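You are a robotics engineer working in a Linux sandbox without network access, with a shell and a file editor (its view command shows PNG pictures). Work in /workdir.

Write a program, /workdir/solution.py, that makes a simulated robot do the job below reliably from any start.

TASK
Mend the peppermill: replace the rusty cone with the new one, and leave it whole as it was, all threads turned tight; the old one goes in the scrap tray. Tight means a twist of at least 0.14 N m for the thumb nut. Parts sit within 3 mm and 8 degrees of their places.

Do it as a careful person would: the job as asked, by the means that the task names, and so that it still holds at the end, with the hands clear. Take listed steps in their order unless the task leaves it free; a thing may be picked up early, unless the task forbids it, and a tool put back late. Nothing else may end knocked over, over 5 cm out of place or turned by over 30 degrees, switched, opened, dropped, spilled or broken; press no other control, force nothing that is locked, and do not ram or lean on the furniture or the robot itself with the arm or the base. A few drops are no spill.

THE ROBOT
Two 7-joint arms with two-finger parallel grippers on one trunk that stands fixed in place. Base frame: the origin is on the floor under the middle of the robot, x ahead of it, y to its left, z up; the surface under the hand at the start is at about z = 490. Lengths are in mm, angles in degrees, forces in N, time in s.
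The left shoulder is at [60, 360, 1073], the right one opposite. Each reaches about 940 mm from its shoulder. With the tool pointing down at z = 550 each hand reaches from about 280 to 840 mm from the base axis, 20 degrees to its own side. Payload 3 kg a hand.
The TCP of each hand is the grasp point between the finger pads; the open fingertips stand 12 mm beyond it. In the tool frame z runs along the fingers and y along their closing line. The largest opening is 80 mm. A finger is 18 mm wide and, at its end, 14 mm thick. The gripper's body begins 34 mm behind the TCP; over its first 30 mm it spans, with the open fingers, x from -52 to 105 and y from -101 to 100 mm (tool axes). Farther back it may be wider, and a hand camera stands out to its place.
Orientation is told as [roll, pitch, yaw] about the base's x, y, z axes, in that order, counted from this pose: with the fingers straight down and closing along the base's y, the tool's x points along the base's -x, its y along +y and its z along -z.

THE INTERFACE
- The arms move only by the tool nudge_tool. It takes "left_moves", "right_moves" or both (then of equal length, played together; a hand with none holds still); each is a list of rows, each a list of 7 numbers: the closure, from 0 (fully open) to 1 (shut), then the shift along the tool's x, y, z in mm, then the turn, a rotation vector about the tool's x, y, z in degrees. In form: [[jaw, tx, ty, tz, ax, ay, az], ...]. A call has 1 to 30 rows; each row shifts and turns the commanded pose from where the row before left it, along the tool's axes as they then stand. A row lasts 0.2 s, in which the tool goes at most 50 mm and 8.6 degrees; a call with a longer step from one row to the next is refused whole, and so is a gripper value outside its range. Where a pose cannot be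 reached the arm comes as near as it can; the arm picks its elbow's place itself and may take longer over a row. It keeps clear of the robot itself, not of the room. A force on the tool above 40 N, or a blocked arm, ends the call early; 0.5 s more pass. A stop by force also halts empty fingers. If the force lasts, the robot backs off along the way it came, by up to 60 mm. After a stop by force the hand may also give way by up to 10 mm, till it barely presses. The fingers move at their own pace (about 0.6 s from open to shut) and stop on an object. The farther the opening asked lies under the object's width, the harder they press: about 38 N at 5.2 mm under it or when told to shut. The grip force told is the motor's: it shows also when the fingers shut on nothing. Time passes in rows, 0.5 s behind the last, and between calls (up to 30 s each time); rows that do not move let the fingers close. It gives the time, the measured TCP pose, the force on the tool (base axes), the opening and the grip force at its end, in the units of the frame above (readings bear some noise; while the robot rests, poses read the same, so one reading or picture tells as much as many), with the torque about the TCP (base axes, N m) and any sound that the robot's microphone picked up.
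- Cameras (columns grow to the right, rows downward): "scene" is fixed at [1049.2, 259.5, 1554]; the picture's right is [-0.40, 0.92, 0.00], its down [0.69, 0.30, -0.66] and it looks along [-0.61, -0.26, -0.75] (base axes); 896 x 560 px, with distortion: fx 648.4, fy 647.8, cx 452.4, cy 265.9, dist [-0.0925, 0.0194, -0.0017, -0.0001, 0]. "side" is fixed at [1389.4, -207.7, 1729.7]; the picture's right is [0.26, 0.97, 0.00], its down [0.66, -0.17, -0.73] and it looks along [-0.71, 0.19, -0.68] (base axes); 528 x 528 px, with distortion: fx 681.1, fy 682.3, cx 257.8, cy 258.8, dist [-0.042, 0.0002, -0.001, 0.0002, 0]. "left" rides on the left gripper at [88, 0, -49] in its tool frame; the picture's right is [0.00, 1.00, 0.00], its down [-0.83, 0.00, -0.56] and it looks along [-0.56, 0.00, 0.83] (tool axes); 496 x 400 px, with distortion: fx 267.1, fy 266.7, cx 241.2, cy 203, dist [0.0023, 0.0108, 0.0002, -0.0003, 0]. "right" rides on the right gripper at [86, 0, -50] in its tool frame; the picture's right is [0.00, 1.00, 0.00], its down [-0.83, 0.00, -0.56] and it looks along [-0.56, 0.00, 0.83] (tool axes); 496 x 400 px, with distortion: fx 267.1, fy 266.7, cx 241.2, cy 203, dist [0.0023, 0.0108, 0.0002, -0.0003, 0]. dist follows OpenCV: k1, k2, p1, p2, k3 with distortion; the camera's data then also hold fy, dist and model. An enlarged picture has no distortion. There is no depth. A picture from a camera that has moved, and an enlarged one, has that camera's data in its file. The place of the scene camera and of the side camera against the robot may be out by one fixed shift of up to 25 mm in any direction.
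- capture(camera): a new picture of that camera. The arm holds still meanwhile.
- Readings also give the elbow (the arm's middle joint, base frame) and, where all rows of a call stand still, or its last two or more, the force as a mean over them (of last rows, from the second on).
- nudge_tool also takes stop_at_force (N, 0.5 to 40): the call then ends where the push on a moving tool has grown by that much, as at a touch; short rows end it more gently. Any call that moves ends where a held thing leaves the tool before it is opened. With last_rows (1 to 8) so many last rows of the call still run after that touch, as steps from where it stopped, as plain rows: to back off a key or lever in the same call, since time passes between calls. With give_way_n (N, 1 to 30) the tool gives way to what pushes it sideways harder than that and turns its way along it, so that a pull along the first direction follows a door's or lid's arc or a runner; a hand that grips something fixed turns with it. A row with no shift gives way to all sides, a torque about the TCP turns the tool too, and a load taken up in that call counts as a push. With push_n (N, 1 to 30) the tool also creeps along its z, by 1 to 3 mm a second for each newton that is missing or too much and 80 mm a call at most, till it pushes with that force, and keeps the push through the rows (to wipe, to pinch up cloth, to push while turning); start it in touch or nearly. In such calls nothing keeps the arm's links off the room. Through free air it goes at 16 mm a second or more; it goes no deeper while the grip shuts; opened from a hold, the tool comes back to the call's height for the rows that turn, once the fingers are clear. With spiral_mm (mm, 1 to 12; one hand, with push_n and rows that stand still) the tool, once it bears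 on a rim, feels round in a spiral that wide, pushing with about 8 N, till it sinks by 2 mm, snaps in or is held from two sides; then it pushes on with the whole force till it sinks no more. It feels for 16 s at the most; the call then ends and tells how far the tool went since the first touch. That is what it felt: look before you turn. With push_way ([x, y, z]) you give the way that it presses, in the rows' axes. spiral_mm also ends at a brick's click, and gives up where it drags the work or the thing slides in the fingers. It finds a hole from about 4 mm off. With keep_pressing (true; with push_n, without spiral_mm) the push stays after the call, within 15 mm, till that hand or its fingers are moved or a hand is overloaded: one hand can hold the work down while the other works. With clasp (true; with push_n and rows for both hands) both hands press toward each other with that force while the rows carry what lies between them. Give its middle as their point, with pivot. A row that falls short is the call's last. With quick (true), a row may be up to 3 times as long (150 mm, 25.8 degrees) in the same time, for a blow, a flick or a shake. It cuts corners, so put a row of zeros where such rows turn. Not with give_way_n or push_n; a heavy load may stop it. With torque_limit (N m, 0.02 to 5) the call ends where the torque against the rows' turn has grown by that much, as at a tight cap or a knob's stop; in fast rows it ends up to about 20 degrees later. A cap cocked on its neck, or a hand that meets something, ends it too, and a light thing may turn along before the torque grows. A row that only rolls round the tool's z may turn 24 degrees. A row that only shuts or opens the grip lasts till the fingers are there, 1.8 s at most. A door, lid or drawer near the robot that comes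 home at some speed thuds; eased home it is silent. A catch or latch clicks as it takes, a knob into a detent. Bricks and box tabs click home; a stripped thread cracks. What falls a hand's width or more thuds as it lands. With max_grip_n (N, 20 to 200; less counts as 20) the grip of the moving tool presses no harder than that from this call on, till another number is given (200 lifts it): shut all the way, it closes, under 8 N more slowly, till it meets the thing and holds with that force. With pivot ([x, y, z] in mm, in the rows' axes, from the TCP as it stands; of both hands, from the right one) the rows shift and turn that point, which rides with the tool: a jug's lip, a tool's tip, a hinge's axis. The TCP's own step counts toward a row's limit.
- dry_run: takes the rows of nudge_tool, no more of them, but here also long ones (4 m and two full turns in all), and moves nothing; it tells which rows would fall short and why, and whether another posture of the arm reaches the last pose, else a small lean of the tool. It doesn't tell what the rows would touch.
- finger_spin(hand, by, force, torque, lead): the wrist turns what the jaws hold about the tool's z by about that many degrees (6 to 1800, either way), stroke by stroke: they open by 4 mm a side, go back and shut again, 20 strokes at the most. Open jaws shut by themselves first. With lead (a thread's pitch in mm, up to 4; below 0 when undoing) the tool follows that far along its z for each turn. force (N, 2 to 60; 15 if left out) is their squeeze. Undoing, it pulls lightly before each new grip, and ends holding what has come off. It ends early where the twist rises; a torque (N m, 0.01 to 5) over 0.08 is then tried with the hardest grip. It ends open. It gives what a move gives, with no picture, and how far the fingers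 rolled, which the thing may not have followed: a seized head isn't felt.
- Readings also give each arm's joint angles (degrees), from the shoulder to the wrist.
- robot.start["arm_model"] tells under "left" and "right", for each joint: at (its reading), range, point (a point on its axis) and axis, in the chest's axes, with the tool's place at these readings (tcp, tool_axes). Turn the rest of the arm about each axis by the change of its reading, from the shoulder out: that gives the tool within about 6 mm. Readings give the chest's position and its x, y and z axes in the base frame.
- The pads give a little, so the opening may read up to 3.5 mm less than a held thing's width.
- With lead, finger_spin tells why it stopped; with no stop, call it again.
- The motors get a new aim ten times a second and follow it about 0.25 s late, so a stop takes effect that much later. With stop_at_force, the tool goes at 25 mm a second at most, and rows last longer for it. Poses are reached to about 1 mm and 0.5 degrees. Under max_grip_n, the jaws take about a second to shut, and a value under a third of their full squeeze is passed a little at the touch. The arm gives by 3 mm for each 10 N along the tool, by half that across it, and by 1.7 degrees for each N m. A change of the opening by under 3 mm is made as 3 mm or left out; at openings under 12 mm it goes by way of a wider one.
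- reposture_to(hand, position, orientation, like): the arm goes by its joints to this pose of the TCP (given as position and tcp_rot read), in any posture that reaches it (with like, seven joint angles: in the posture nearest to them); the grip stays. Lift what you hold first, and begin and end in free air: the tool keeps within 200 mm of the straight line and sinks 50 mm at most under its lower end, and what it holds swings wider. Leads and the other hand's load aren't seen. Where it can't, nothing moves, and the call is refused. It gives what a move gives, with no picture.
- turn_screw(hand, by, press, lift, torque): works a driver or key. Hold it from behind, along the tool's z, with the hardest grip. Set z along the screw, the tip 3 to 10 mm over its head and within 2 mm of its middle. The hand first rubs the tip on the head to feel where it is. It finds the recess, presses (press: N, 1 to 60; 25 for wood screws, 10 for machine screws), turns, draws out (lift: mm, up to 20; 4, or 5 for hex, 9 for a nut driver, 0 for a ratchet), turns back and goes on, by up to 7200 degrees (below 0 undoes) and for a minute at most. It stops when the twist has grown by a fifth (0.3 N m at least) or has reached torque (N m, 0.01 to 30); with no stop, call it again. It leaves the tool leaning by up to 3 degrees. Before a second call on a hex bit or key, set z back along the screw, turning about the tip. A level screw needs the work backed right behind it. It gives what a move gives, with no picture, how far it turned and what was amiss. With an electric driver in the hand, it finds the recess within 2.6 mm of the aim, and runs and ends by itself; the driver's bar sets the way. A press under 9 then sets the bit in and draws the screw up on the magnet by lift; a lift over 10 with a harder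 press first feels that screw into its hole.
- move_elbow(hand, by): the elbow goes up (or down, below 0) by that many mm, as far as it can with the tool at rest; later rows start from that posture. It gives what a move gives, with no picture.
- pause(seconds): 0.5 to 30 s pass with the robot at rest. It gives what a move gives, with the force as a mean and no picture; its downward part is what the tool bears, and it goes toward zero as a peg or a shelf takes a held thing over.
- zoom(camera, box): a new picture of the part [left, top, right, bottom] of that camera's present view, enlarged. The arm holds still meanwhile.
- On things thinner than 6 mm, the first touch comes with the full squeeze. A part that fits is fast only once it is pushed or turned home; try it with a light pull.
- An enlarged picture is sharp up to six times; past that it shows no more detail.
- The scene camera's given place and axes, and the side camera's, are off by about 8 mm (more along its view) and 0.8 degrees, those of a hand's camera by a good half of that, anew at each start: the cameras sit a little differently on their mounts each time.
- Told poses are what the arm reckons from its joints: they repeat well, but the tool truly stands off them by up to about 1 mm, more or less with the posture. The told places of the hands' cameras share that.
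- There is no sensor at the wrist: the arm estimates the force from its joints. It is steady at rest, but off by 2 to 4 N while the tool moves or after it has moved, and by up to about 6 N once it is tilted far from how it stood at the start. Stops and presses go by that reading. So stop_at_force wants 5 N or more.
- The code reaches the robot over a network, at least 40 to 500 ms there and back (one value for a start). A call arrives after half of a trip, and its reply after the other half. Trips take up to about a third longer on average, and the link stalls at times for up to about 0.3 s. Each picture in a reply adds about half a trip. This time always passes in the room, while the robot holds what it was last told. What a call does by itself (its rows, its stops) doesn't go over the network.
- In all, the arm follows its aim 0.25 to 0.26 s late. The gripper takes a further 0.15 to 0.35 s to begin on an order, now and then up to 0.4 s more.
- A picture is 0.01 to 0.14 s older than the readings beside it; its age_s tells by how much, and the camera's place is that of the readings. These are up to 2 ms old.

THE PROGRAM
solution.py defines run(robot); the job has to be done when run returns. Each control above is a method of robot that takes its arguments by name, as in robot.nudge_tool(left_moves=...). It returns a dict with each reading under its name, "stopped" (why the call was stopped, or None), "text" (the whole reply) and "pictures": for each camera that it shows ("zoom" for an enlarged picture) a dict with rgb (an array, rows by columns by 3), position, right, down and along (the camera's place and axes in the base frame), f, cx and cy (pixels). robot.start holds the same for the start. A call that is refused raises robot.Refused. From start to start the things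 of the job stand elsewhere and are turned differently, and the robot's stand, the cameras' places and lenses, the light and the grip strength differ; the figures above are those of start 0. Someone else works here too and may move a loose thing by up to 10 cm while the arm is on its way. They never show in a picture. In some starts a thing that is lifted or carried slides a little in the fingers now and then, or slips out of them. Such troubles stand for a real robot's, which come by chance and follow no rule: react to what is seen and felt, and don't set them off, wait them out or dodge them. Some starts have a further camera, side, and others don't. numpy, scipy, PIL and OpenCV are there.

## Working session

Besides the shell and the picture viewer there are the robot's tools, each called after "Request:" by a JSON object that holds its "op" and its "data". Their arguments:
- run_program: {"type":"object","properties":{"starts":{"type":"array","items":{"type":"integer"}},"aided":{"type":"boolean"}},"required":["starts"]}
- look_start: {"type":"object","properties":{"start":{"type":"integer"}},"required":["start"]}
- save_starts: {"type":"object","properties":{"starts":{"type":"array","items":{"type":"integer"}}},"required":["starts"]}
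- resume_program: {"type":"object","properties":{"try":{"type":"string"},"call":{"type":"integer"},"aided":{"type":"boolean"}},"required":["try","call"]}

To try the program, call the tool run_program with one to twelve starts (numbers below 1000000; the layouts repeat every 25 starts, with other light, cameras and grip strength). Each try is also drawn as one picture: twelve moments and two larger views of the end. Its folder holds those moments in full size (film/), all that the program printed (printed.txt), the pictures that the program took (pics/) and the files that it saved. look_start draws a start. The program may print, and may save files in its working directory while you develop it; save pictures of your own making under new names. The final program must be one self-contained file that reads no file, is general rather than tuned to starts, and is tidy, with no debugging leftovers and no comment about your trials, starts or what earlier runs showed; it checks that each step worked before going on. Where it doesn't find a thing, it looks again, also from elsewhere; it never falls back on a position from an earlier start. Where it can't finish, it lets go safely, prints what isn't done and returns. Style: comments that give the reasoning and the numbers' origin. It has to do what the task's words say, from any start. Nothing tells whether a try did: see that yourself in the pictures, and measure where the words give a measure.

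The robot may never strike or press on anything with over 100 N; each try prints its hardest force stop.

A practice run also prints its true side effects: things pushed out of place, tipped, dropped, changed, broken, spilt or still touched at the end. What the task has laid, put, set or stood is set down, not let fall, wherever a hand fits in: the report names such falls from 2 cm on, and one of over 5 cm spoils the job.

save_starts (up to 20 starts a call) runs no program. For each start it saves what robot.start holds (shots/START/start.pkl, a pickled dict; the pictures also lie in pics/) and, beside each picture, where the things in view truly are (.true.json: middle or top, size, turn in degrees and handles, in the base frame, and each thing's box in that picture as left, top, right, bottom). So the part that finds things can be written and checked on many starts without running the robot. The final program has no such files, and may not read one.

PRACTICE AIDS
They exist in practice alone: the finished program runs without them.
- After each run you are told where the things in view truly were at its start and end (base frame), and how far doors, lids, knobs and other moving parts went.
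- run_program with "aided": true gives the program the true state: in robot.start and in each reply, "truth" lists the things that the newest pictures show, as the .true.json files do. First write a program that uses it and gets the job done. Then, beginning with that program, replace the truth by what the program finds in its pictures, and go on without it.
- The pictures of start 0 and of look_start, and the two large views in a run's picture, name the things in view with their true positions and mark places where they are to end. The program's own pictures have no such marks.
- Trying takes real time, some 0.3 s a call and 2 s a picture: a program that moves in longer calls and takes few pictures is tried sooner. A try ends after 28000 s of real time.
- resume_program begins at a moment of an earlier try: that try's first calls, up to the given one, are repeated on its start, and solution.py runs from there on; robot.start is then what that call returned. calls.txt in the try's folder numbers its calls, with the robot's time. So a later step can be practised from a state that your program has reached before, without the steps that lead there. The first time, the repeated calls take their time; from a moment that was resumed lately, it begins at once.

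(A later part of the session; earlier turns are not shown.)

```bash
cd /workdir && cat src/d_arm.py src/e_eyes.py
```

```text
# ------------------------------------------------------------------------------------------ arm

DOWN = np.diag([-1.0, 1.0, -1.0, 1.0])   # the tool at roll, pitch and yaw zero


def tool(position, yaw, lean=(0.0, 0.0)):
    """A tool pose: fingers down, turned by yaw, then leaned by a level rotation vector."""
    return shift(*position) @ turn(*lean) @ turn(z=yaw) @ DOWN


class Arm:
    """One arm. Rows count from the commanded pose, so that is kept here as aim."""

    def __init__(self, robot, side):
        self.robot, self.side = robot, side
        self.shoulder = np.array([60.0, 360.0 if side == 'left' else -360.0, 1073.0])
        low, high = robot.start['arm_model'][side]['range'][6]
        self.roll_middle, self.roll_half = (low + high) / 2, (high - low) / 2
        self.read(robot.start)
        self.aim = self.pose
        self.asked = min(self.opening, 80.0)

    def read(self, reply):
        angles = reply[f'{self.side}_tcp_rot']
        self.pose = shift(*reply[f'{self.side}_position'])
        self.pose[:3, :3] = Rotation.from_euler('xyz', angles, degrees=True).as_matrix()
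        self.pose = self.pose @ DOWN
        self.opening = reply[f'{self.side}_opening']
        self.force = np.array(reply[f'{self.side}_wrist_force'])
        self.torque = np.array(reply[f'{self.side}_wrist_torque'])

    def middle_yaw(self, position):
        """The yaw at which the last joint is in the middle of its range."""
        return bearing(position - self.shoulder) + self.roll_middle

    def coordinates(self, pose):
        """Position, yaw and lean of a pose, with the yaw counted as the last joint runs."""
        axis = np.cross([0, 0, -1], pose[:3, 2])
        lean = axis[:2] / max(np.linalg.norm(axis), 1e-9) * tilt(pose @ DOWN)
        middle = self.middle_yaw(pose[:3, 3])
        yaw = bearing((turn(*-lean) @ pose @ DOWN)[:3, 0])
        return np.array([*pose[:3, 3], middle + wrap(yaw - middle), *lean])

    def wrist(self, pose):
        """By the arm's model the wrist lies 210 mm behind the TCP and 88 mm off the tool's axis."""
        axis = pose[:3, 2]
        behind = pose[:3, 3] - 210 * axis
        inward = np.cross(np.cross(axis, self.shoulder - behind), axis)
        return behind + 88 * inward / np.linalg.norm(inward)

    def slack(self, pose):
        """How far a pose lies within reach: the stretched arm carries the wrist 719 mm out."""
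        return 719 - np.linalg.norm(self.wrist(pose) - self.shoulder)

    def reaches(self, pose):
        off = abs(self.coordinates(pose)[3] - self.middle_yaw(pose[:3, 3]))
        return self.slack(pose) > 0 and off < self.roll_half - 12

    def within_reach(self, pose, margin=12.0):
        """The pose, drawn in level toward the shoulder as far as needed."""
        while self.slack(pose) < margin and apart(pose, shift(*self.shoulder)) > 300:
            inward = (self.shoulder - pose[:3, 3])[:2]
            pose = shift(*(2 * inward / np.linalg.norm(inward))) @ pose
        return pose

    def play(self, poses, **options):
        """Run one row to each pose. Returns why the arm stopped short, or None."""
        for first in range(0, len(poses), 30):
            rows = []
            for pose in poses[first:first + 30]:
                step = inv(self.aim) @ pose
                angles = Rotation.from_matrix(step[:3, :3]).as_rotvec(degrees=True)
                rows.append([1 - self.asked / 80, *step[:3, 3].tolist(), *angles.tolist()])
                self.aim = pose
            reply = self.robot.nudge_tool(**{f'{self.side}_moves': rows}, **options)
            self.read(reply)
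            if reply['stopped'] or 'push_n' in options:
                self.aim = self.pose
            if reply['stopped']:
                return reply['stopped']
        return None

    def line(self, start, goal, step=45.0, angle=8.0):
        """Poses from start to goal, with a shorter step at each end for a gentle start and stop."""
        a, b = self.coordinates(start), self.coordinates(goal)
        swing = abs(b[3] - a[3]) + np.linalg.norm(b[4:] - a[4:])
        count = math.ceil(max(np.linalg.norm(b[:3] - a[:3]) / step, swing / angle, 1e-6))
        shares = np.append((np.arange(count) + 0.5) / count, 1.0)
        return [tool(c[:3], c[3], c[4:]) for c in a + shares[:, None] * (b - a)]

    def move(self, *goals):
        """Go through free air, resting at each goal so that the lagging arm cuts no corner."""
        poses = []
        for start, goal in zip((self.aim, *goals), goals):
            if not np.allclose(start, goal, atol=0.01):
                poses += self.line(start, goal) + [goal]
        stopped = self.play(poses + [goals[-1]])
        # One reading may be a millimetre short of settled, but their mean is the true aim.
        aim, reading = self.coordinates(self.aim), self.coordinates(self.pose)
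        c = aim + (reading - aim) * (0.2 if np.abs(reading - aim).max() < 3 else 1.0)
        self.aim = tool(c[:3], c[3], c[4:])
        return stopped

    def feel(self, goal, force=6.0, speed=25.0):
        """Go slowly toward the goal until the push grows by force. Returns why it stopped."""
        poses = self.line(self.aim, goal, step=speed * 0.2, angle=2.0)
        stopped = self.play(poses, stop_at_force=force)
        way = goal[:3, 3] - poses[0][:3, 3]
        if stopped and np.linalg.norm(way) > 0.1:
            # The aim now lies on the line, as far along as the tool got.
            left = (goal[:3, 3] - self.pose[:3, 3]) @ way / (way @ way)
            self.aim = shift(*(-left * way)) @ goal
        return stopped

    def grip(self, opening):
        """Set the fingers in a call of its own: they begin late, and must be done before a move."""
        self.asked = opening
        self.play([self.aim])


# ------------------------------------------------------------------------- seeing and getting about

FOUND = 0.45   # the share of a model's edges that has to show for a thing to count as found
SURE = 0.55    # from this share on, a search does not try further places
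GLIMPSED = 0.3   # the same between the fingers, where the picture's edge cuts off a part of it
LEVEL = 6.0    # a thing that leans less than this counts as standing
LOOK_HEIGHT = RIM + 120.0   # the TCP over the mill's foot for a look: any held part clears the tip


class Bench:
    """What is known of the things on the table, and the looks and paths that go with it."""

    def __init__(self, robot):
        self.robot = robot
        self.arm = Arm(robot, 'left')
        self.lens = View(robot.start['pictures']['left'])
        self.mount = inv(self.arm.pose) @ self.lens.told
        self.error = np.eye(4)
        self.mill = self.board = None
        self.stack = {}    # the parts on the spindle, each with its pose in the mill's frame
        self.loose = {}    # the things on the table, each with its pose
        self.lost = {}     # the things that have to be looked for, each with its last known place
        self.searches = 0
        self.held = None   # the part in the fingers
        self.hold = None   # its pose in the tool frame
        self.grip_width = 0.0
        self.nut_bias = None   # how much too high the pictures show the nut
        self.bare = None   # gives the distance from points to the edge of the bare table top
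        self.spots = []    # where a part may be laid

    def place(self, part):
        return self.mill @ self.stack[part]

    def things(self, but=()):
        """Shape and pose of everything that stands on the table or sits on the spindle."""
        known = [(part.shape, self.place(part)) for part in self.stack if part not in but]
        known += [(thing.shape, pose) for thing, pose in self.loose.items() if thing not in but]
        return known + [(shape, pose) for shape, pose in ((MILL, self.mill), (BOARD, self.board))
                        if pose is not None and shape not in but]

    def table(self):
        return self.mill[2, 3] - BOARD_THICKNESS

    def gap(self, points):
        """The least distance of points from the table and from all that is on it."""
        return min([points[:, 2].min() - self.table()]
                   + [shape.gap(apply(inv(at), points)).min() for shape, at in self.things()])

    def clearance(self, pose, opening, load=True):
        """The least gap between the hand at this pose, with its load, and anything else."""
        points = hand_points(opening)
        if self.held and load:
            points = np.vstack([points, apply(self.hold, self.held.shape.points)])
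        # The wrist's housing fits into a ball of 80 mm radius.
        return min(self.gap(apply(pose, points)), self.gap(self.arm.wrist(pose)[None]) - 80)

    def move(self, *goals):
        self.heed(self.arm.move(*goals))

    def heed(self, stopped):
        """After a move that had to run to its end."""
        self.check_fingers()
        if stopped:
            raise Setback(f'the arm was stopped: {stopped}')

    def check_fingers(self):
        if self.held and self.arm.opening < self.grip_width - 4:
            part, self.held = self.held, None
            self.lost[part] = self.arm.pose[:3, 3]
            raise Setback(f'the {part.name} slipped out of the fingers')

    def travel(self, goal):
        """Up, across and down. It crosses as low as is safe, so that a slip would fall little."""
        ends = (self.arm.aim, goal)
        opening = max(self.arm.opening, self.arm.asked)
        lowest = max(pose[2, 3] for pose in ends)
        for height in np.arange(lowest, max(lowest, self.mill[2, 3] + 280) + 1, 15):
            a, b = (self.arm.within_reach(shift(z=height - pose[2, 3]) @ pose, 0) for pose in ends)
            if all(self.clearance(pose, opening) > 12 for pose in self.arm.line(a, b, step=20)):
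                break
        self.move(a, b, goal)

    def look(self, points, margin, but=()):
        """An enlarged picture that shows these points and margin mm around them."""
        local = apply(inv(self.arm.pose @ self.mount @ self.error), points)
        pixels = self.lens.pixels(local)
        extra = margin * self.lens.focal[0] / max(local[:, 2].mean(), 50.0)
        low = np.clip(pixels.min(axis=0) - extra, 0, self.lens.limit)
        high = np.clip(pixels.max(axis=0) + extra, 0, self.lens.limit)
        # The box keeps the picture's proportions, and more than six times shows nothing new.
        half = self.lens.limit / 2 * np.clip(((high - low) / self.lens.limit).max(), 1 / 6, 1)
        middle = np.clip((low + high) / 2, half, self.lens.limit - half)
        box = np.round([*(middle - half), *(middle + half)]).astype(int).tolist()
        view = View(self.robot.zoom(camera='left', box=box)['pictures']['zoom'], self.error)
        if tray in but:   # its outline is strong, and the soft shadows along it must not count
            view.grain = max(view.grain, 8.0)
        view.screens = [(Shape(4.0, *finger_blocks(self.arm.opening)), self.arm.pose)]
        view.screens += [(shape, pose) for shape, pose in self.things(but) if shape is not BOARD]
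        if self.held and self.held not in but:
            view.screens.append((self.held.shape, self.arm.pose @ self.hold))
        return view

    def vantage(self, point, height, swing=0.0):
        """A tool pose from which the camera, 88 mm behind the TCP, sees the point well."""
        yaw = bearing(point - self.arm.shoulder) + swing
        return self.arm.within_reach(tool(point + [0, 0, height], yaw))

    # ----- the mill

    def spot_mill(self, view, height=None):
        """The mill's pose from its blue bowl and its edges; its yaw is good up to quarter turns."""
        best = (0.0, None)
        eye = view.pose[:3, 3]
        for rim in blue_bowls(view):
            if height is None:
                stretches = np.arange(0.86, 1.07, 0.02)
            else:
                stretches = [(height + RIM - eye[2]) / (rim[2] - eye[2])]
            poses = [shift(*(eye + (rim - eye) * stretch)) @ shift(z=-RIM) @ turn(z=yaw)
                     for stretch in stretches for yaw in range(0, 90, 5)]
            spread = [5, 5, 10 if height is None else 0.3, 0.1, 0.1, 5]
            best = max(best, locate(view, MILL, poses, 9, spread, tries=5), key=lambda hit: hit[0])
        return best[1] if best[0] > 0.35 else None

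    def first_sight(self):
        """Find the mill from high up: where the cameras first showed blue, else all over."""
        height = self.arm.pose[2, 3]
        guesses = [rim for picture in self.robot.start['pictures'].values()
                   for rim in blue_bowls(View(picture))[:1]]
        for x, y, *_ in guesses + [(x, y) for x in (700, 500) for y in (150, -100, 400)]:
            self.move(self.arm.within_reach(tool((x - 60, y, height), 0)))
            picture = self.robot.capture(camera='left')['pictures']['left']
            for rim in blue_bowls(View(picture)):
                view = self.look([rim - [0, 0, 20]], 115)
                pose = self.spot_mill(view)
                if pose is not None:
                    return view, pose
        raise Failure('the mill was not found')

    def calibrate(self):
        """Find the mill and, together with it, how the camera truly sits on the hand.

        The camera may be 12 mm off its told place, and a bore leaves a play of 0.4 mm. Views of
        the mill from three sides show the level part of that error and the camera's turn; the
        finger pads show the part along the fingers.
        """
        view, pose = self.first_sight()
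        self.mill = pose
        views, poses = [view], [pose]
        for swing in (0, 130, -130):
            over = self.mill[:3, 3] + [0, 0, LOOK_HEIGHT + 15]
            self.travel(self.arm.within_reach(tool(over, self.arm.middle_yaw(over) + swing)))
            view = self.look(self.mill_top(), 25, but=[MILL])
            pose = self.spot_mill(view)
            if pose is None or apart(pose, self.mill) > 35:
                raise Setback('the mill was not where it had been seen')
            views.append(view)
            poses.append(pose)

        # A first guess: the shift of the camera that makes the views agree on the mill's place.
        rows = [np.c_[np.eye(3), -view.told[:3, :3]] for view in views] + [np.eye(6)[3:] / 20]
        guess = np.linalg.lstsq(np.vstack(rows), np.concatenate([p[:3, 3] for p in poses]
                                                                + [np.zeros(3)]), rcond=None)[0]
        mill, error = shift(*guess[:3]) @ turn(z=bearing(pose[:3, 0])), shift(*guess[3:])
        sights = [(view, MILL) for view in views]
        spread = [8, 8, 8, 0.7, 0.7, 0.7, 8, 8, 8, 0.02, 0.02, 3]

        def place(x):
            camera = inv(varied(error, x[:6]))
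            return [camera @ (inv(view.told) @ varied(mill, x[6:]) if shape is MILL
                              else inv(self.mount)) for view, shape in sights]

        x, _ = fit(sights, place, spread, (4, 3, 2, 1, 0.6))
        mill, error = varied(mill, x[6:]), varied(error, x[:6])

        self.error = error
        self.travel(self.arm.within_reach(tool(over, self.arm.middle_yaw(over))))
        rises = []
        for opening in (20.0, 40.0):
            self.arm.grip(opening)
            pads = fingers(self.arm.opening)
            view = self.look(apply(self.arm.pose, pads.points), 14)
            view.screens = []
            starts = [shift(z=dz) @ self.arm.pose for dz in np.arange(-14, 14.1, 0.5)]
            share, pose = locate(view, pads, starts, 1.5, [1, 1, 3, 0.1, 0.1, 0.1])
            if share < FOUND:
                raise Setback('the finger pads were not seen')
            rises.append(pose[2, 3] - self.arm.pose[2, 3])
            sights.append((view, pads))
        # Pads that seem too high mean a camera, and with it a mill, that lie lower.
        lower = shift(z=-np.mean(rises))
        mill, error = lower @ mill, inv(view.told) @ lower @ view.told @ error
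        x, share = fit(sights, place, spread)
        if share < FOUND:
            raise Setback('the views of the mill disagree')
        self.mill, self.error = self.level(varied(mill, x[6:])), varied(error, x[:6])

    @staticmethod
    def level(pose):
        return shift(*pose[:3, 3]) @ turn(z=bearing(pose[:3, 0]))

    def mill_top(self):
        return apply(self.mill, [(x, y, 85) for x in (-64, 64) for y in (-64, 64)]
                     + [(0, 0, SPINDLE_TIP + 14)])

    def see_mill(self):
        """Renew the mill's pose from where the hand is. Returns the picture."""
        view = self.look(self.mill_top(), 3, but=[MILL])
        poses = [self.mill @ turn(z=yaw) for yaw in (0, -4, 4, -8, 8, -12, 12)]
        share, pose = locate(view, MILL, poses, 5, [3, 3, 0.3, 0.05, 0.05, 5], tries=2)
        if share < FOUND:
            self.find_mill_again()
            raise Setback('the mill had been moved')
        self.mill = self.level(pose)
        return view

    def find_mill_again(self):
        self.move(self.arm.within_reach(shift(z=self.mill[2, 3] + 300 - self.arm.aim[2, 3])
                                        @ self.arm.aim))
        for swing in (0, -100, 70):
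            self.travel(self.vantage(self.mill[:3, 3], 330, swing))
            view = self.look([self.mill[:3, 3] + [0, 0, RIM]], 200, but=[MILL, *self.stack])
            pose = self.spot_mill(view, self.mill[2, 3])
            if pose is not None:
                old = bearing(self.mill[:3, 0])
                self.mill = shift(*pose[:3, 3]) @ turn(z=old + wrap(bearing(pose[:3, 0]) - old, 90))
                return
        raise Failure('the mill was not found again')

    def see_on_spindle(self, view, part, yaws, rises):
        """The best fit of a part on the spindle: share of edges found, pose in the mill's frame."""
        screens = view.screens
        view.screens = [s for s in screens if s[0] not in (part.shape, MILL)] + [(MILL, self.mill)]
        poses = [self.mill @ shift(z=part.seat + rise) @ turn(z=yaw)
                 for yaw in yaws for rise in rises]
        # A loose crank sags by some degrees, the other parts stay level.
        lean = 2.5 if part is crank else 0.5
        share, pose = locate(view, part.shape, poses, 0.3, [0.2, 0.2, 1, lean, lean, 4])
        view.screens = screens
        local = inv(self.mill) @ pose
        return share, shift(z=local[2, 3]) @ turn(z=bearing(local[:3, 0]))

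    def see_nut(self):
        """Renew the mill's pose and the nut's height on it. Returns its rise over the seat."""
        share, pose = self.see_on_spindle(self.see_mill(), nut, [0], np.arange(-1, 10, 0.4))
        if share < GLIMPSED:
            if self.rise() > THREAD - 2:   # so far up, it may have fallen off
                self.lost[nut] = self.mill[:3, 3]
                del self.stack[nut]
            raise Setback('the thumb nut was not seen on the spindle')
        if self.nut_bias is None:   # at the first look it is still tight on its seat
            self.nut_bias = pose[2, 3] - nut.seat
        self.stack[nut] = shift(z=-self.nut_bias) @ pose
        return self.rise()

    def rise(self):
        return self.stack[nut][2, 3] - nut.seat

    def see_crank(self):
        """Renew the crank's yaw. The nut or a finger may hide its arm, so try other sides."""
        corners = apply(self.mill, [(x, y, crank.seat + 20) for x in (-75, 75) for y in (-75, 75)])
        for swing in (None, 100, -60):
            if swing:
                self.travel(self.vantage(self.mill[:3, 3], LOOK_HEIGHT + 15, swing))
            view = self.look(corners, 0, but=[crank])
            share, pose = self.see_on_spindle(view, crank, range(0, 360, 3), [0])
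            if share > FOUND:
                self.stack[crank] = shift(z=crank.seat) @ turn(z=bearing(pose[:3, 0]))
                return
        raise Setback('the crank was not seen on the spindle')

    def see_hold(self):
        """Renew the held part's pose. Between the pads it can slide, and swing about their line."""
        part, pose = self.held, self.arm.pose @ self.hold
        points = part.shape.points[np.hypot(*part.shape.points[:, :2].T) < 60]
        view = self.look(apply(pose, points), 8, but=[part])
        axes = self.arm.pose[:3, [2, 0, 1]]
        share, seen = refine(view, part.shape, pose, [0.5, 0.5, 0.5, 2, 0.5, 1], axes)
        poses = [self.arm.pose @ turn(y=swing) @ self.hold for swing in range(-18, 19, 3)]
        other, slid = locate(view, part.shape, poses, 7, [3, 3, 0.5, 2, 0.5, 4], axes)
        if other > share + 0.05:
            share, seen = other, slid
        if share < GLIMPSED:
            raise Setback(f'the {part.name} was not seen in the fingers')
        self.hold = inv(self.arm.pose) @ seen

    # ----- the table

    def survey(self):
        """Find the green board, and map the bare table top between it and the robot."""
        x, y, top = self.mill[:3, 3]
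        self.travel(tool((x - 230, y + 40, top + 380), 0))
        view = View(self.robot.capture(camera='left')['pictures']['left'], self.error)
        cell, origin = 4.0, np.array([x - 400, y - 480])
        grid = origin + cell * np.stack(np.meshgrid(np.arange(190), np.arange(240)), -1)

        def colours(height):
            return np.log(view.colours(np.dstack([grid, 0 * grid[..., 0] + height])) + 4)

        red, green, blue = np.moveaxis(colours(top), -1, 0)
        mask = ((green - red > 0.15) & (green - blue > -0.1)).astype(np.uint8)
        patches = cv2.findContours(cv2.morphologyEx(mask, cv2.MORPH_OPEN, np.ones((3, 3))),
                                   cv2.RETR_EXTERNAL, cv2.CHAIN_APPROX_NONE)[0]
        patches = [patch for patch in patches if cv2.contourArea(patch) * cell**2 > 4000]
        if not patches:
            raise Setback('the board was not seen')
        middle, sides, yaw = cv2.minAreaRect(np.vstack(patches))
        self.board = (shift(*(origin + cell * np.array(middle)), self.table())
                      @ turn(z=yaw if sides[0] > sides[1] else yaw + 90))

        # Bare wood is what looks like the strip just around the board; its grooves are narrow.
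        colour = cv2.medianBlur(colours(self.table()), 5)
        gap = BOARD.gap(apply(inv(self.board), np.dstack([grid, 0 * red + top - 1])))
        unlike = colour - np.median(colour[(gap > 20) & (gap < 60)], axis=0)
        wood = ((abs(unlike[..., 0] - unlike[..., 1]) < 0.12) & (abs(unlike[..., 1]) < 0.4)
                & (abs(unlike[..., 1] - unlike[..., 2]) < 0.25) & (gap > 0))
        room = cell * cv2.distanceTransform(np.pad(wood, 1).astype(np.uint8), cv2.DIST_L2, 3)
        self.bare = lambda points: map_coordinates(
            room, ((points[:, :2] - origin) / cell + 1).T[::-1], order=1)
        # The robot's side of the mill comes first: a part that rolls off there stays in reach.
        self.spots = sorted(grid[::4, ::4][room[1:-1:4, 1:-1:4] > 40],
                            key=lambda spot: np.linalg.norm(spot - [x - 150, y + 40]))

    # ----- loose things

    def in_tray(self, part):
        if part not in self.loose or tray not in self.loose:
            return False
        x, y, _ = apply(inv(self.loose[tray]) @ self.loose[part], part.shape.middle)
        return abs(x) < 41.6 and abs(y) < 51.6

    def see_close(self, thing, pose, half):
        """The thing's pose within half mm of this one, from an enlarged picture, or None."""
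        view = self.look(apply(pose, thing.shape.points), half, but=[thing])
        upright = thing.shape.round and tilt(pose) < LEVEL
        swings = [0] if upright else np.arange(-16, 17, 4)
        lean = 0.3 if upright or thing is tray else 3.0
        poses = [shift(*pose[:3, 3]) @ turn(z=swing) @ shift(*-pose[:3, 3]) @ pose
                 for swing in swings]
        share, pose = locate(view, thing.shape, poses, half, [5, 5, 0.5, lean, lean, 5])
        return pose if share > FOUND and view.in_sight(thing.shape, pose) > 0.5 else None

    def two_sides(self, point, size):
        """Two tool poses whose cameras stand well apart and see past the mill to this point."""
        ring = point + size * np.array([(0, 0, 0), (1, 0, 0), (0, 1, 0), (-1, 0, 0), (0, -1, 0)])

        def sight(pose):
            camera = pose @ self.mount
            hidden = MILL.hides(apply(inv(self.mill), ring), apply(inv(self.mill), camera[:3, 3]))
            shown = self.lens.shows(self.lens.pixels(apply(inv(camera), ring)))
            return 0.1 + np.mean(shown & ~hidden)

        poses = [self.vantage(np.array([*point[:2], self.mill[2, 3]]), LOOK_HEIGHT + 15, swing)
                 for swing in sorted(range(-150, 151, 30), key=abs)]
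        return max(itertools.combinations(filter(self.arm.reaches, poses), 2),
                   key=lambda pair: math.prod(map(sight, pair))
                   * min(apart(*(pose @ self.mount for pose in pair)), 145))

    def see_lying(self, thing, point):
        """The best fit (score, pose) of a thing that lies any way at about this point."""
        shape, views = thing.shape, []
        half = shape.size + 18
        for pose in self.two_sides(point, shape.size):
            self.travel(pose)
            views.append(self.look([point], half + 0.7 * shape.size, but=[thing]))
        hits = []
        for first, second in (views, views[::-1]):
            for pose in sweep(first, thing, point, half):
                share, pose = triangulate(first, second, thing, pose)
                share *= min(1, *(2 * view.in_sight(shape, pose) for view in views))
                # It has to rest on something. That tells a nut or bridge from its flipped twin.
                afloat = abs(self.gap(apply(pose, shape.points)))
                hits.append((share - 0.04 * max(afloat - 2, 0), pose))
        score, pose = max(hits, key=lambda hit: hit[0])
        if tilt(pose @ inv(thing.rest)) < LEVEL:
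            pose = self.level(pose @ inv(thing.rest)) @ thing.rest
        # The two views give its height to 2 mm; what it rests on is known better.
        return score, shift(z=-np.clip(self.gap(apply(pose, shape.points)), -2, 2)) @ pose

    def clues(self, thing, middle):
        """Where the thing may be, by a wide picture of this point; the likeliest place first."""
        points, strength = oddities(self.look([middle], 1000), thing.shape.size, middle[2] + 8)
        # Known things are left out of that picture, but a part may lie on the mill or in the tray.
        nooks = [*apply(self.mill, [(x, y, RIM - 6) for x in (-30, 30) for y in (-30, 30)]),
                 apply(self.mill, (0, 0, SPINDLE_TIP))]
        if tray in self.loose:
            nooks.append(apply(self.loose[tray], (0, 0, 18)))
        points, strength = np.vstack([points, *nooks]), np.r_[strength, [0.3] * len(nooks)]
        distance = np.linalg.norm((points - middle)[:, :2], axis=1)
        order = np.argsort(-np.minimum(strength, 0.8) / (100 + distance))
        return points[order][distance[order] < 270][:10]

    def search(self, thing, around):
        """Look for a thing near a point from two sides, then farther out."""
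        self.searches += 1
        if self.searches > 12:
            raise Failure(f'the {thing.name} keeps getting lost')
        self.loose.pop(thing, None)
        self.lost[thing] = around
        best, tried = (FOUND, None), []
        outer = [(0, 250), (0, -250), (-220, 0), (200, 0), (-220, 300), (-220, -300)]
        for offset, swing in itertools.product([(0, 0)] + outer, (0, -130)):
            middle = np.array([*(around[:2] + offset), self.mill[2, 3]])
            if not 300 < apart(shift(*middle), shift(*self.arm.shoulder)) < 1000:
                continue
            self.travel(self.vantage(middle, 300, swing))
            for point in self.clues(thing, middle):
                if best[0] < SURE and all(np.linalg.norm(point - old) > thing.shape.size
                                          for old in tried):
                    tried.append(point)
                    best = max(best, self.see_lying(thing, point), key=lambda hit: hit[0])
            if best[1] is not None:
                self.loose[thing] = best[1]
                del self.lost[thing]
                return
        raise Failure(f'the {thing.name} was not found')

    def find_lost(self, part):
        """A part that slipped may have slid back down the spindle, or lie on the table."""
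        last = self.lost[part]
        self.arm.grip(40.0)
        if apart(shift(*last), self.mill) < 100:
            self.travel(self.vantage(self.mill[:3, 3], LOOK_HEIGHT))
            self.see_mill()
            seats = [self.mill @ shift(z=part.seat) @ turn(z=yaw) for yaw in range(0, 360, 90)]
            view = self.look(np.vstack([apply(seat, part.shape.points) for seat in seats]), 10)
            yaws = range(0, part.period, 3) if part in (crank, bridge) else [0]
            share, pose = self.see_on_spindle(view, part, yaws, [0] if part is crank else range(10))
            if share > FOUND:
                self.stack[part] = pose
                del self.lost[part]
                return
        self.search(part, last)
```

```bash
cd /workdir && cat src/f_job.py
```

```text
# ------------------------------------------------------------------------------------- handling

HOVER = 55.0     # the TCP's height over a grip for the last look
ROOM = 14.0      # how much wider than a part the fingers open to take it or let it go
STROKE = 300.0   # the last joint runs through 328 degrees


def opening_for(part, pose, grasp):
    return part.span(inv(grasp) @ pose)[1] + ROOM


class Handler(Bench):
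    """Taking parts and putting them down. After a Setback each step goes on from what is so."""

    def __init__(self, robot):
        super().__init__(robot)
        self.other = Arm(robot, 'right')
        self.yaws = {}   # how each part sat on the spindle at first
        self.failed = []   # the grasps that were tried in vain since the last good one
        self.makeshift = False   # whether the present hold only serves to lay the part down

    def insist(self, step, *arguments):
        for _ in range(6):
            try:
                return step(*arguments)
            except Setback as setback:
                print(f'Trying again: {setback}.')
        raise Failure('six attempts failed')

    # ----- choosing a grasp

    def grasps(self, part, pose, yaw=None):
        """Tool poses that hold an upright part, those nearest to this yaw of the tool first."""
        yaw = self.arm.coordinates(self.arm.aim)[3] if yaw is None else yaw
        for lean in (0, 10, -10, 20, -20) if part.shape is CONE else (0,):
            poses = [pose @ shift(z=part.grip) @ turn(z=skew) @ turn(y=lean) @ DOWN
                     for skew in part.skews]
            if part is not crank:
                poses.sort(key=lambda grasp: abs(self.arm.coordinates(grasp)[3] - yaw))
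            yield from poses

    def over_spindle(self, part, grasp):
        """From a grasp of the seated part, the pose in which its foot is 5 mm over the tip."""
        return shift(z=SPINDLE_TIP + 5 - part.seat) @ grasp

    def seating(self, part, hold, exact=False):
        """The tool pose that seats a part held like this, turned as it was if that can be."""
        for yaw in sorted(range(0, 1 if exact else 360, part.period), key=lambda a: abs(wrap(a))):
            pose = self.mill @ shift(z=part.seat) @ turn(z=self.yaws[part] + yaw) @ inv(hold)
            if self.arm.reaches(pose) and self.arm.reaches(self.over_spindle(part, pose)):
                return pose
        return None

    def fits(self, grasp, opening):
        """Whether the arm reaches a grasp and can come to it along the fingers."""
        return all(self.arm.reaches(pose) and self.clearance(pose, opening, load=False) > 0.3
                   for pose in (grasp @ shift(z=-back) for back in (0, 25, HOVER)))

    def feasible(self, part, pose, grasps):
        """Those of the grasps that the hand can take, and that are unlike the failed ones."""
        return (grasp for grasp in grasps
                if all(apart(grasp, old) > 10 or abs(grasp - old)[:3, :3].max() > 0.3
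                       for old in self.failed)
                and part.clears(inv(grasp) @ pose)
                and self.fits(grasp, opening_for(part, pose, grasp)))

    def proper_grasp(self, part, pose):
        """A grasp of a standing part from which it is seated, if it can be as it sat; or None."""
        if tilt(pose) > LEVEL:
            return None
        # The nut is taken with the hand wound up for its first turn.
        wound = self.arm.middle_yaw(self.mill[:3, 3]) + STROKE / 2
        grasps = self.feasible(part, pose, self.grasps(part, pose, wound if part is nut else None))
        if part in (bridge, wheel, crank):
            return min(grasps, default=None, key=lambda grasp: [
                self.seating(part, inv(grasp) @ pose, exact) is None for exact in (True, False)])
        return next(grasps, None)

    def makeshift_grasp(self, part, pose):
        """Any grasp across a shank or bar of a part that lies tilted or cramped; or None.

        The hand leans toward the part's top as far as there is room, which makes it easier to
        stand the part up. From 100 degrees between the two on, the right hand has to help anyway.
        """
        choices = []
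        for point, skews in part.handles:
            for skew, lean in itertools.product(skews, range(-180, 180, 8)):
                grasp = pose @ shift(*point) @ turn(z=skew) @ turn(y=lean) @ DOWN
                slant = tilt(grasp @ DOWN)
                # Up to 9 mm higher the pads still bear on the point.
                choices += [(min(abs(lean), 100) + 0.3 * slant + rise, shift(z=rise) @ grasp)
                            for rise in (0, 3, 6, 9) if slant < 50]
        choices.sort(key=lambda choice: choice[0])
        return next(self.feasible(part, pose, (grasp for _, grasp in choices)), None)

    # ----- taking

    def close_on(self, part, pose, grasp):
        """Come down around the part, shut the fingers and check that they hold it."""
        opening = self.arm.asked
        self.move(grasp @ shift(z=-28))
        if self.arm.feel(grasp, 7.0):
            self.move(grasp @ shift(z=-HOVER))
            raise Setback(f'the fingers met something at the {part.name}')
        self.arm.play([grasp] * 2)
        self.arm.grip(0.0)
        if abs(self.arm.opening - (opening - ROOM)) > 2.5:
            self.arm.grip(opening)
            self.move(grasp @ shift(z=-HOVER))
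            raise Setback(f'the fingers did not close on the {part.name}')
        self.note_hold(part, pose)

    def note_hold(self, part, pose):
        self.stack.pop(part, None)
        self.loose.pop(part, None)
        self.held, self.hold, self.grip_width = part, inv(self.arm.pose) @ pose, self.arm.opening
        self.hold[1, 3] -= part.span(self.hold)[0]   # the pads draw it onto their middle plane
        self.failed, self.makeshift = [], False

    def take_off(self, part):
        """Lift a part off the spindle."""
        for _ in range(2):
            pose = self.place(part)
            grasp = next((g for g in self.grasps(part, pose) if self.arm.reaches(g)
                          and self.arm.reaches(self.over_spindle(part, g))), None)
            if grasp is None:
                raise Failure(f'the {part.name} is out of reach')
            self.arm.asked = opening_for(part, pose, grasp)
            self.travel(self.arm.within_reach(shift(z=LOOK_HEIGHT - part.seat - part.grip) @ grasp))
            self.see_mill()
            if part is crank:
                self.see_crank()
            change = self.place(part) @ inv(pose)
            if abs(bearing(change[:3, 0])) < 10:
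                break
        self.close_on(part, self.place(part), change @ grasp)
        self.heed(self.arm.feel(self.over_spindle(part, self.arm.aim), 10.0))

    def pick_up(self, part):
        """Take a part from where it lies, after a last look from close by."""
        for _ in range(6):
            just_found = part in self.lost
            if just_found:
                self.search(part, self.lost[part])
            pose = self.loose[part]
            proper = self.proper_grasp(part, pose)
            grasp = self.makeshift_grasp(part, pose) if proper is None else proper
            if grasp is None:
                raise Failure(f'the hand cannot get at the {part.name}')
            self.arm.asked = opening_for(part, pose, grasp)
            self.travel(grasp @ shift(z=-HOVER))
            seen = self.see_close(part, pose, 12)
            if seen is None and not just_found:
                self.lost[part] = pose[:3, 3]
                continue
            # The mill may hide a part from here that the search has just seen from elsewhere.
            self.loose[part] = seen = pose if seen is None else seen
            if apart(seen, pose) < 4 and abs(bearing((seen @ inv(pose))[:3, 0])) < 5:
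                self.failed.append(grasp)
                self.close_on(part, seen, seen @ inv(pose) @ grasp)
                self.makeshift = proper is None
                return self.heed(self.arm.feel(shift(z=25) @ self.arm.aim, 15.0))
        raise Setback(f'the {part.name} did not stay where it was seen')

    # ----- putting down

    def lower(self, goal, speed=10.0):
        """Go down till the load meets something. Returns how far over the goal that was."""
        stopped = self.arm.feel(shift(z=-6) @ goal, 6.0, speed)
        self.check_fingers()
        return self.arm.pose[2, 3] - goal[2, 3] if stopped else -math.inf

    def let_go(self):
        self.held = None
        self.arm.grip(self.grip_width + ROOM)
        self.move(self.arm.within_reach(shift(z=HOVER) @ self.arm.aim, 0))

    def footing(self, part):
        """How the held part can meet a level top, as upright as the hand allows; or None.

        Set on the edge of its foot and let go, it rocks upright. A cone's weight lies 13 mm over a
        foot of 17 mm radius, so it does so from up to 51 degrees; the others are about as steady.
        """
        axis = np.cross(inv(self.hold)[:3, 2], [0, 0, -1])
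        for lean in range(0, 40, 3):
            pose = turn(*(lean * axis / max(np.linalg.norm(axis), 1e-9)))
            pose = shift(z=-apply(pose, part.shape.points)[:, 2].min()) @ pose
            grasp = pose @ inv(self.hold)
            if tilt(grasp @ DOWN) < 48 and apply(grasp, PALM.points)[:, 2].min() > 2:
                return pose
        return None

    def free_place(self, part, footing):
        """Where to set the held part down like this, with room to take it again.

        Returns the tool's pose for that, and the pose in which the part will settle.
        """
        now = bearing((self.arm.aim @ self.hold @ inv(footing))[:3, 0])
        others = self.things(but=[BOARD])
        for spot, swing in itertools.product(self.spots, (0, 45, -45, 90, -90, 135, -135, 180)):
            place = shift(*spot, self.table()) @ turn(z=now + swing)
            points, settled = apply(place @ footing, part.shape.points), place @ part.rest
            goal = place @ footing @ inv(self.hold)
            # If the part has slid up between the fingers, their tips meet the table first.
            tips = apply(goal, [(x, y, 12) for x in (-9, 9) for y in (-40, 40)])[:, 2].min()
            goal = shift(z=max(self.table() + 1 - tips, 0)) @ goal
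            if (self.bare(points).min() > 25 and self.arm.slack(goal) > 40
                    and all(shape.gap(apply(inv(at), points)).min() > 50 for shape, at in others)
                    and self.fits(goal, self.grip_width + ROOM)
                    and self.clearance(shift(z=15) @ goal, 60, load=False) > 14
                    and next(self.feasible(part, settled, self.grasps(part, settled)), None)
                    is not None):
                return goal, settled
        raise Failure(f'there is no room for the {part.name}')

    def set_on_table(self, part):
        """Stand the held part on bare table near the mill."""
        footing = self.footing(part)
        if footing is None:
            return self.turn_over(part)
        goal, settled = self.free_place(part, footing)
        # The last 50 mm are felt for, in case something has been put there.
        self.travel(shift(z=50) @ goal)
        stopped = self.arm.feel(shift(z=10) @ goal, 6.0)
        self.check_fingers()
        if stopped or abs(self.lower(goal)) > 5.9:
            self.spots = [spot for spot in self.spots if apart(shift(*spot), settled) > 40]
            self.move(shift(z=30) @ self.arm.aim)
            raise Setback(f'the {part.name} did not meet the table where it should')
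        self.loose[part] = settled
        self.let_go()

    def unload(self):
        if self.held:
            self.set_on_table(self.held)

    def turn_over(self, part):
        """Pass a part that is held from below to the right hand, which stands it on the table."""
        left, right, home = self.arm, self.other, self.other.aim
        middle = np.array([self.mill[0, 3] - 200, 0, self.table() + 230])
        # The left hand swings inward till the part's top faces the right hand.
        yaw, lean = min(itertools.product((90, -90), range(0, 91, 5)),
                        key=lambda a: (tool(middle, a[0], (-a[1], 0)) @ self.hold)[1, 2])
        self.travel(tool(middle, yaw))
        self.move(tool(middle, yaw, (-lean, 0)))
        self.renew_hold()
        pose = left.pose @ self.hold
        in_the_way = Shape(4.0, *finger_blocks(left.opening), *PALM.pieces)
        grasps = (pose @ shift(x, y, max(z, 11)) @ turn(z=skew) @ DOWN
                  for (x, y, z), skews in part.handles for skew in skews)
        grasp = max((g for g in grasps if right.reaches(g) and part.clears(inv(g) @ pose)),
                    key=lambda g: min(6, in_the_way.gap(apply(
                        inv(left.pose) @ g, hand_points(part.span(inv(g) @ pose)[1]))).min()),
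                    default=None)
        if grasp is None:
            raise Failure(f'the right hand cannot get at the {part.name}')
        right.asked = opening_for(part, pose, grasp)
        try:
            if right.move(grasp @ shift(z=-120), grasp @ shift(z=-35)) or right.feel(grasp, 7.0):
                right.move(grasp @ shift(z=-120))
                raise Setback('the hands met')
            right.grip(0.0)
            self.held = None
            left.grip(self.grip_width + ROOM)
            left.move(left.aim @ shift(z=-60), tool(middle + [0, 430, 100], 0))
            self.arm = right
            self.note_hold(part, pose)
            self.grip_width = part.span(self.hold)[1]
            self.move(tool(middle, right.coordinates(right.aim)[3]))
            self.insist(self.unload)
        finally:
            self.arm = left
            right.move(shift(z=max(middle[2] - right.aim[2, 3], 0)) @ right.aim, home)

    def renew_hold(self):
        """For laying a part down the reckoned hold will do, if the camera cannot make it out."""
        with contextlib.suppress(Setback):
            self.see_hold()


# ------------------------------------------------------------------------------------------ job

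TIGHT = 0.14   # N m


class Mender(Handler):
    """The steps of the job."""

    def __init__(self, robot):
        super().__init__(robot)
        self.home = self.arm.aim
        self.idle_torques = []   # what the arm reads about the spindle with nothing in its fingers

    def take_stock(self):
        """Note how bridge and crank stand, and find the board, the tray and the new cone."""
        self.stack = {part: shift(z=part.seat) for part in (old_cone, wheel, nut)}
        _, pose = self.see_on_spindle(self.see_mill(), bridge, (0, 90), [0])
        self.mill = self.mill @ turn(z=90 * round(bearing(pose[:3, 0]) / 90))
        self.stack[bridge] = shift(z=bridge.seat)
        self.see_crank()
        self.yaws = {part: bearing(pose[:3, 0]) for part, pose in self.stack.items()}
        self.survey()
        self.search(tray, self.mill[:3, 3] + [0, -150, 0])
        self.search(new_cone, self.mill[:3, 3] + [0, 150, 0])

    def take(self, part):
        """Get a part into the fingers, upright, from wherever it is."""
        for _ in range(6):
            if part in self.lost:
                self.find_lost(part)
            if part in self.loose:
                self.pick_up(part)
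            elif part is nut and part in self.stack:
                self.unscrew()
            elif part in self.stack:
                self.take_off(part)
            if not self.makeshift and tilt(self.hold @ DOWN) < 25:
                return
            self.renew_hold()
            self.set_on_table(part)
        raise Failure(f'the {part.name} cannot be set upright')

    def park(self, part):
        self.take(part)
        self.renew_hold()
        self.set_on_table(part)

    def scrap(self):
        """Stand the rusty cone in the tray."""
        try:
            self.take(old_cone)
        except Failure:
            if self.in_tray(old_cone):
                return   # it has slipped into the tray, to where the hand does not fit in
            raise
        if tray in self.loose:
            self.travel(self.arm.within_reach(shift(z=90) @ self.tray_goal(), 0))
            seen = self.see_close(tray, self.loose[tray], 15)
            if seen is None:
                self.lost[tray] = self.loose[tray][:3, 3]
            else:
                self.loose[tray] = seen
        if tray in self.lost:
            self.search(tray, self.lost[tray])
        self.see_hold()
        self.set_in_tray()

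    def set_in_tray(self):
        goal = self.tray_goal()
        self.travel(shift(z=30) @ goal)
        stopped = self.arm.feel(shift(z=10) @ goal, 6.0)
        self.check_fingers()
        if stopped or abs(self.lower(goal)) > 5.9:
            self.move(shift(z=40) @ self.arm.aim)
            raise Setback('the rusty cone did not meet the floor of the tray')
        pose = shift(*(self.arm.pose @ self.hold)[:2, 3], self.loose[tray][2, 3] + TRAY_FLOOR)
        self.let_go()
        seen = self.see_close(old_cone, pose, 12)
        if seen is None:
            self.lost[old_cone] = pose[:3, 3]
            raise Setback('the rusty cone was not seen in the tray')
        self.loose[old_cone] = seen

    def tray_goal(self):
        """The tool pose that stands the held cone in the tray, as near its middle as can be."""
        middle = self.loose[tray] @ shift(z=TRAY_FLOOR)
        outward = bearing(middle[:3, 3] - self.arm.shoulder)
        now = bearing((self.arm.aim @ self.hold)[:3, 0])
        # The floor of 83 x 103 mm leaves the skirt 25 and 35 mm to each side.
        places = list(itertools.product((0, 15, -15), (0, 25, -25)))
        for lean, place in itertools.product((0, 8, 16), places):
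            foot = apply(middle, [*place, 16.7 * math.sin(math.radians(lean))])
            for way, swing in itertools.product((0, 40, -40) if lean else (0,),
                                                sorted(range(-180, 180, 20), key=abs)):
                goal = (shift(*foot) @ turn(z=outward + way) @ turn(y=-lean)
                        @ turn(z=now + swing - outward - way) @ inv(self.hold))
                if self.arm.slack(goal) > 8 and self.fits(goal, self.grip_width + ROOM):
                    return goal
        raise Failure('the hand cannot get at the tray')

    def put_on(self, part):
        """Thread a part onto the spindle and lower it to its seat."""
        self.take(part)
        if part is new_cone:   # it is round, so it goes in turned as it is
            self.yaws[part] = bearing((inv(self.mill) @ self.arm.aim @ self.hold)[:3, 0])
        over = self.over_spindle(part, self.aim_at_seat(part))
        self.travel(self.arm.within_reach(shift(z=8) @ over, 0))
        self.see_mill()
        self.see_hold()
        goal = self.aim_at_seat(part)
        over = self.over_spindle(part, goal)
        self.move(over)
        self.arm.play([self.arm.aim] * 3)
        # The arm is good to a millimetre and a bore has 0.3 mm of play. The chamfers make up the
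        # rest: the arm gives 1 mm sideways to 7 N, which takes about twice that push on them.
        stopped = self.arm.feel(shift(z=-13) @ over, 14.0, 10.0)
        stopped = stopped or self.arm.feel(shift(z=5) @ goal, 9.0)
        self.check_fingers()
        rise = self.arm.pose[2, 3] - goal[2, 3] if stopped else self.lower(goal)
        if rise > 2.5 or rise < -6:
            self.heed(self.arm.feel(over, 10.0))
            raise Setback(f'the {part.name} did not go down to its seat')
        yaw = bearing((inv(self.mill) @ goal @ self.hold)[:3, 0])
        self.stack[part] = shift(z=part.seat) @ turn(z=yaw)
        self.let_go()

    def aim_at_seat(self, part):
        goal = self.seating(part, self.hold)
        if goal is None:
            raise Failure(f'the {part.name} cannot be brought to its seat')
        return goal

    # ----- the nut

    def around_nut(self, rise, swing):
        """The tool on the spindle's axis, swung from the middle of the last joint's range."""
        point = self.mill[:3, 3] + [0, 0, nut.seat + nut.grip + rise]
        return tool(point, self.arm.middle_yaw(point) + swing)

    def roll(self, angle, rise=0.0, **options):
        """Turn the hand about its own axis, rising evenly; above zero undoes the nut."""
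        count = max(math.ceil(abs(angle) / 23), 1)
        return self.arm.play([shift(z=rise * share) @ self.arm.aim @ turn(z=-angle * share)
                              for share in np.arange(1, count + 1) / count], **options)

    def twist(self, angle, extra=0.0):
        """Turn the nut, following its thread. A jam ends the turn before it can drag the mill."""
        lead = angle / 360 * PITCH
        self.stack[nut] = shift(z=lead) @ self.stack[nut]
        return self.roll(angle, lead + extra, torque_limit=0.45 if angle > 0 else 0.3)

    def grip_nut(self, swing):
        """Wind the open hand to swing, renew the nut's rise, and shut the fingers on it."""
        self.arm.grip(NUT_WIDTH + ROOM)
        if apart(self.arm.aim, self.mill) > 3 or self.arm.aim[2, 3] > self.place(nut)[2, 3] + 30:
            self.travel(self.arm.within_reach(self.around_nut(70, swing)))
            self.see_mill()
            self.move(self.around_nut(30, swing))
            self.heed(self.arm.feel(self.around_nut(self.rise(), swing), 7.0))
        else:
            self.heed(self.roll(self.arm.coordinates(self.around_nut(0, swing))[3]
                                - self.arm.coordinates(self.arm.aim)[3]))
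        self.move(self.around_nut(self.rise(), swing))
        self.idle_torques.append(self.arm.torque[2])
        self.move(self.around_nut(self.see_nut(), swing))
        self.idle_torques.append(self.arm.torque[2])
        self.arm.grip(0.0)
        if abs(self.arm.opening - NUT_WIDTH) > 2.5:
            self.arm.grip(NUT_WIDTH + ROOM)
            raise Setback('the fingers did not close on the thumb nut')

    def unscrew(self):
        """Undo the nut stroke by stroke, and lift it off as soon as a light pull finds it free."""
        for _ in range(16):
            self.grip_nut(-STROKE / 2)
            hold = inv(self.arm.pose) @ self.place(nut)
            # Near the thread's end the hand runs ahead of it, to keep the free nut off the tip.
            ahead = 0.8 if self.rise() > THREAD - 2.5 else 0.0
            self.twist(STROKE, ahead)
            low = self.arm.aim
            if ahead and not self.arm.feel(shift(z=8) @ low, 6.0, 10.0):
                self.note_hold(nut, self.arm.pose @ hold)
                self.grip_width = NUT_WIDTH
                self.check_fingers()
                self.move(self.arm.within_reach(shift(z=5) @ self.arm.aim, 0))
                return
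            if ahead:
                self.move(shift(z=-ahead) @ low)
        raise Failure('the thumb nut does not come off')

    def start_nut(self):
        """Set the nut on the spindle's tip and give it its first turn."""
        self.take(nut)
        self.travel(self.arm.within_reach(self.around_nut(25, STROKE / 2), 0))
        self.see_mill()
        self.see_hold()
        turned = self.around_nut(0, STROKE / 2) @ self.hold
        axis = shift(*self.mill[:3, 3]) @ shift(z=SPINDLE_TIP) @ turn(z=bearing(turned[:3, 0]))
        goal = axis @ inv(self.hold)
        self.move(shift(z=5) @ goal)
        self.arm.play([self.arm.aim] * 3)
        if abs(self.lower(goal)) > 4:
            self.move(shift(z=20) @ goal)
            raise Setback('the thumb nut did not meet the spindle')
        # Another millimetre keeps it pressed on the tip with about 3 N.
        axis[2, 3] += self.arm.aim[2, 3] - goal[2, 3] - 1.0
        self.arm.play([axis @ shift(z=-angle / 360 * PITCH) @ turn(z=-angle) @ inv(self.hold)
                       for angle in np.linspace(0, STROKE, 39)[1:]], torque_limit=0.3)
        self.check_fingers()
        self.held, self.stack[nut] = None, shift(z=nut.seat + THREAD - 1)

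    def screw_down(self):
        """Run the nut down to a third of a turn short of its seat."""
        if nut in self.lost:
            self.find_lost(nut)
        if nut not in self.stack:
            self.start_nut()
        for _ in range(14):
            self.grip_nut(STROKE / 2)
            left = self.rise() / PITCH * 360
            if left < 170:
                break
            # As long as the thread may not have caught, the hand presses lightly.
            press = 1.0 if self.rise() > THREAD - 0.7 else 0.0
            if self.twist(-min(STROKE, left - 120), -press) and self.rise() < PITCH:
                break
        else:
            raise Failure('the thumb nut does not run down its thread')
        self.arm.grip(NUT_WIDTH + ROOM)

    def tighten(self):
        """Turn the nut on in small steps till the pads slip on it.

        They do so at 0.2 to 0.35 N m, which is tight and overdoes nothing. One reading is good to
        0.08 N m, hence the mean of eight, taken against the readings with open fingers.
        """
        self.grip_nut(STROKE / 2)
        # Pressed down by 2 mm, about 7 N, the mill holds more twist before it turns along.
        self.move(shift(z=-2) @ self.arm.aim)
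        torques, yaw = [0.0] * 7, bearing(self.mill[:3, 0])
        for _ in range(int(STROKE / 10)):
            self.heed(self.roll(-10, -0.1))
            torques.append(self.arm.torque[2] - np.mean(self.idle_torques))
            if torques[-1] > TIGHT / 2:
                self.see_mill()
            # The mill turns along only from 0.3 N m on, so that tells as much.
            dragged = wrap(yaw - bearing(self.mill[:3, 0])) > 6
            tight = dragged or np.mean(torques[-8:]) > 1.15 * TIGHT
            if tight:
                break
        self.arm.grip(NUT_WIDTH + ROOM)
        self.move(shift(z=40) @ self.arm.aim)
        if not tight:
            raise Setback('the thumb nut is not tight')

    def crank_offset(self):
        """Look at the mill from above. Returns how far the crank is turned from how it was."""
        self.travel(self.vantage(self.mill[:3, 3], LOOK_HEIGHT + 15))
        self.see_mill()
        self.see_crank()
        return wrap(bearing(self.stack[crank][:3, 0]) - self.yaws[crank])

    def set_crank(self):
        """Nudge the crank back to how it was, with the fingers astride its arm."""
        for _ in range(3):
            offset = self.crank_offset()
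            if abs(offset) < 2.5:
                return
            path = [self.mill @ turn(z=self.yaws[crank] + a) @ shift(35, 0, crank.seat + 14)
                    for a in np.linspace(offset, 0, 2 + int(abs(offset) / 4))]
            # Leaning the hand 6 degrees gains 20 mm of reach.
            choices = [[pose @ turn(x=lean) @ turn(z=swing) @ DOWN for pose in path]
                       for lean in (0, 6, -6) for swing in (0, 180)]
            poses = next((poses for poses in choices if all(map(self.arm.reaches, poses))), None)
            if poses is None:
                return
            self.arm.asked = 28.0
            self.move(self.arm.within_reach(shift(z=60) @ poses[0], 0), shift(z=20) @ poses[0])
            self.heed(self.arm.feel(poses[0], 7.0))
            self.arm.grip(14.5)   # the arm is 12.7 mm wide
            self.heed(self.arm.play(poses + poses[-1:] * 2))
            self.arm.grip(28.0)
            self.move(self.arm.within_reach(shift(z=60) @ self.arm.aim, 0))

    def fasten(self):
        """Screw the nut on tight, with the crank where it was.

        The nut may take the crank along as it seats. The crank still turns under the tight nut,
        so it is then turned back, and the nut is tried once more.
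        """
        self.insist(self.screw_down)
        for _ in range(3):
            self.insist(self.tighten)
            if abs(self.insist(self.crank_offset)) < 4:
                return
            self.insist(self.set_crank)
        raise Failure('the crank does not stay in its place')

    # ----- the whole

    def plan(self):
        """The steps in their order, each as its wording, its method and the method's arguments."""
        return [('find the mill', self.calibrate),
                ('find the tray and the new cone', self.take_stock),
                *((f'take off the {part.name}', self.park, part)
                  for part in (nut, crank, wheel, bridge)),
                ('put the rusty cone in the tray', self.scrap),
                *((f'put on the {part.name}', self.put_on, part)
                  for part in (new_cone, bridge, wheel, crank)),
                ('screw the thumb nut on tight', self.fasten)]

    def withdraw(self):
        """Lay down what is still held, and take the open hand up and back to where it began."""
        with contextlib.suppress(Failure):
            self.insist(self.unload)
        if self.held:   # there is no free place, so it is set on whatever is below
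            self.arm.feel(shift(z=self.table() - self.arm.aim[2, 3]) @ self.arm.aim)
        self.arm.grip(min(self.arm.opening + ROOM, 80.0))
        rise = max(self.home[2, 3] - self.arm.aim[2, 3], 0)
        self.arm.move(shift(z=min(rise, HOVER)) @ self.arm.aim,
                      self.arm.within_reach(shift(z=rise) @ self.arm.aim), self.home)


def run(robot):
    mender = Mender(robot)
    steps = mender.plan()
    try:
        mender.other.move(shift(-100, -230, 0) @ mender.other.aim)   # out of the left arm's way
        while steps:
            mender.insist(*steps[0][1:])
            del steps[0]
        print('The mill is mended.')
    except (Failure, robot.Refused) as reason:
        print(f'Stopped: {reason}. Not done: {", ".join(step[0] for step in steps)}.')
    with contextlib.suppress(robot.Refused):
        mender.withdraw()
```

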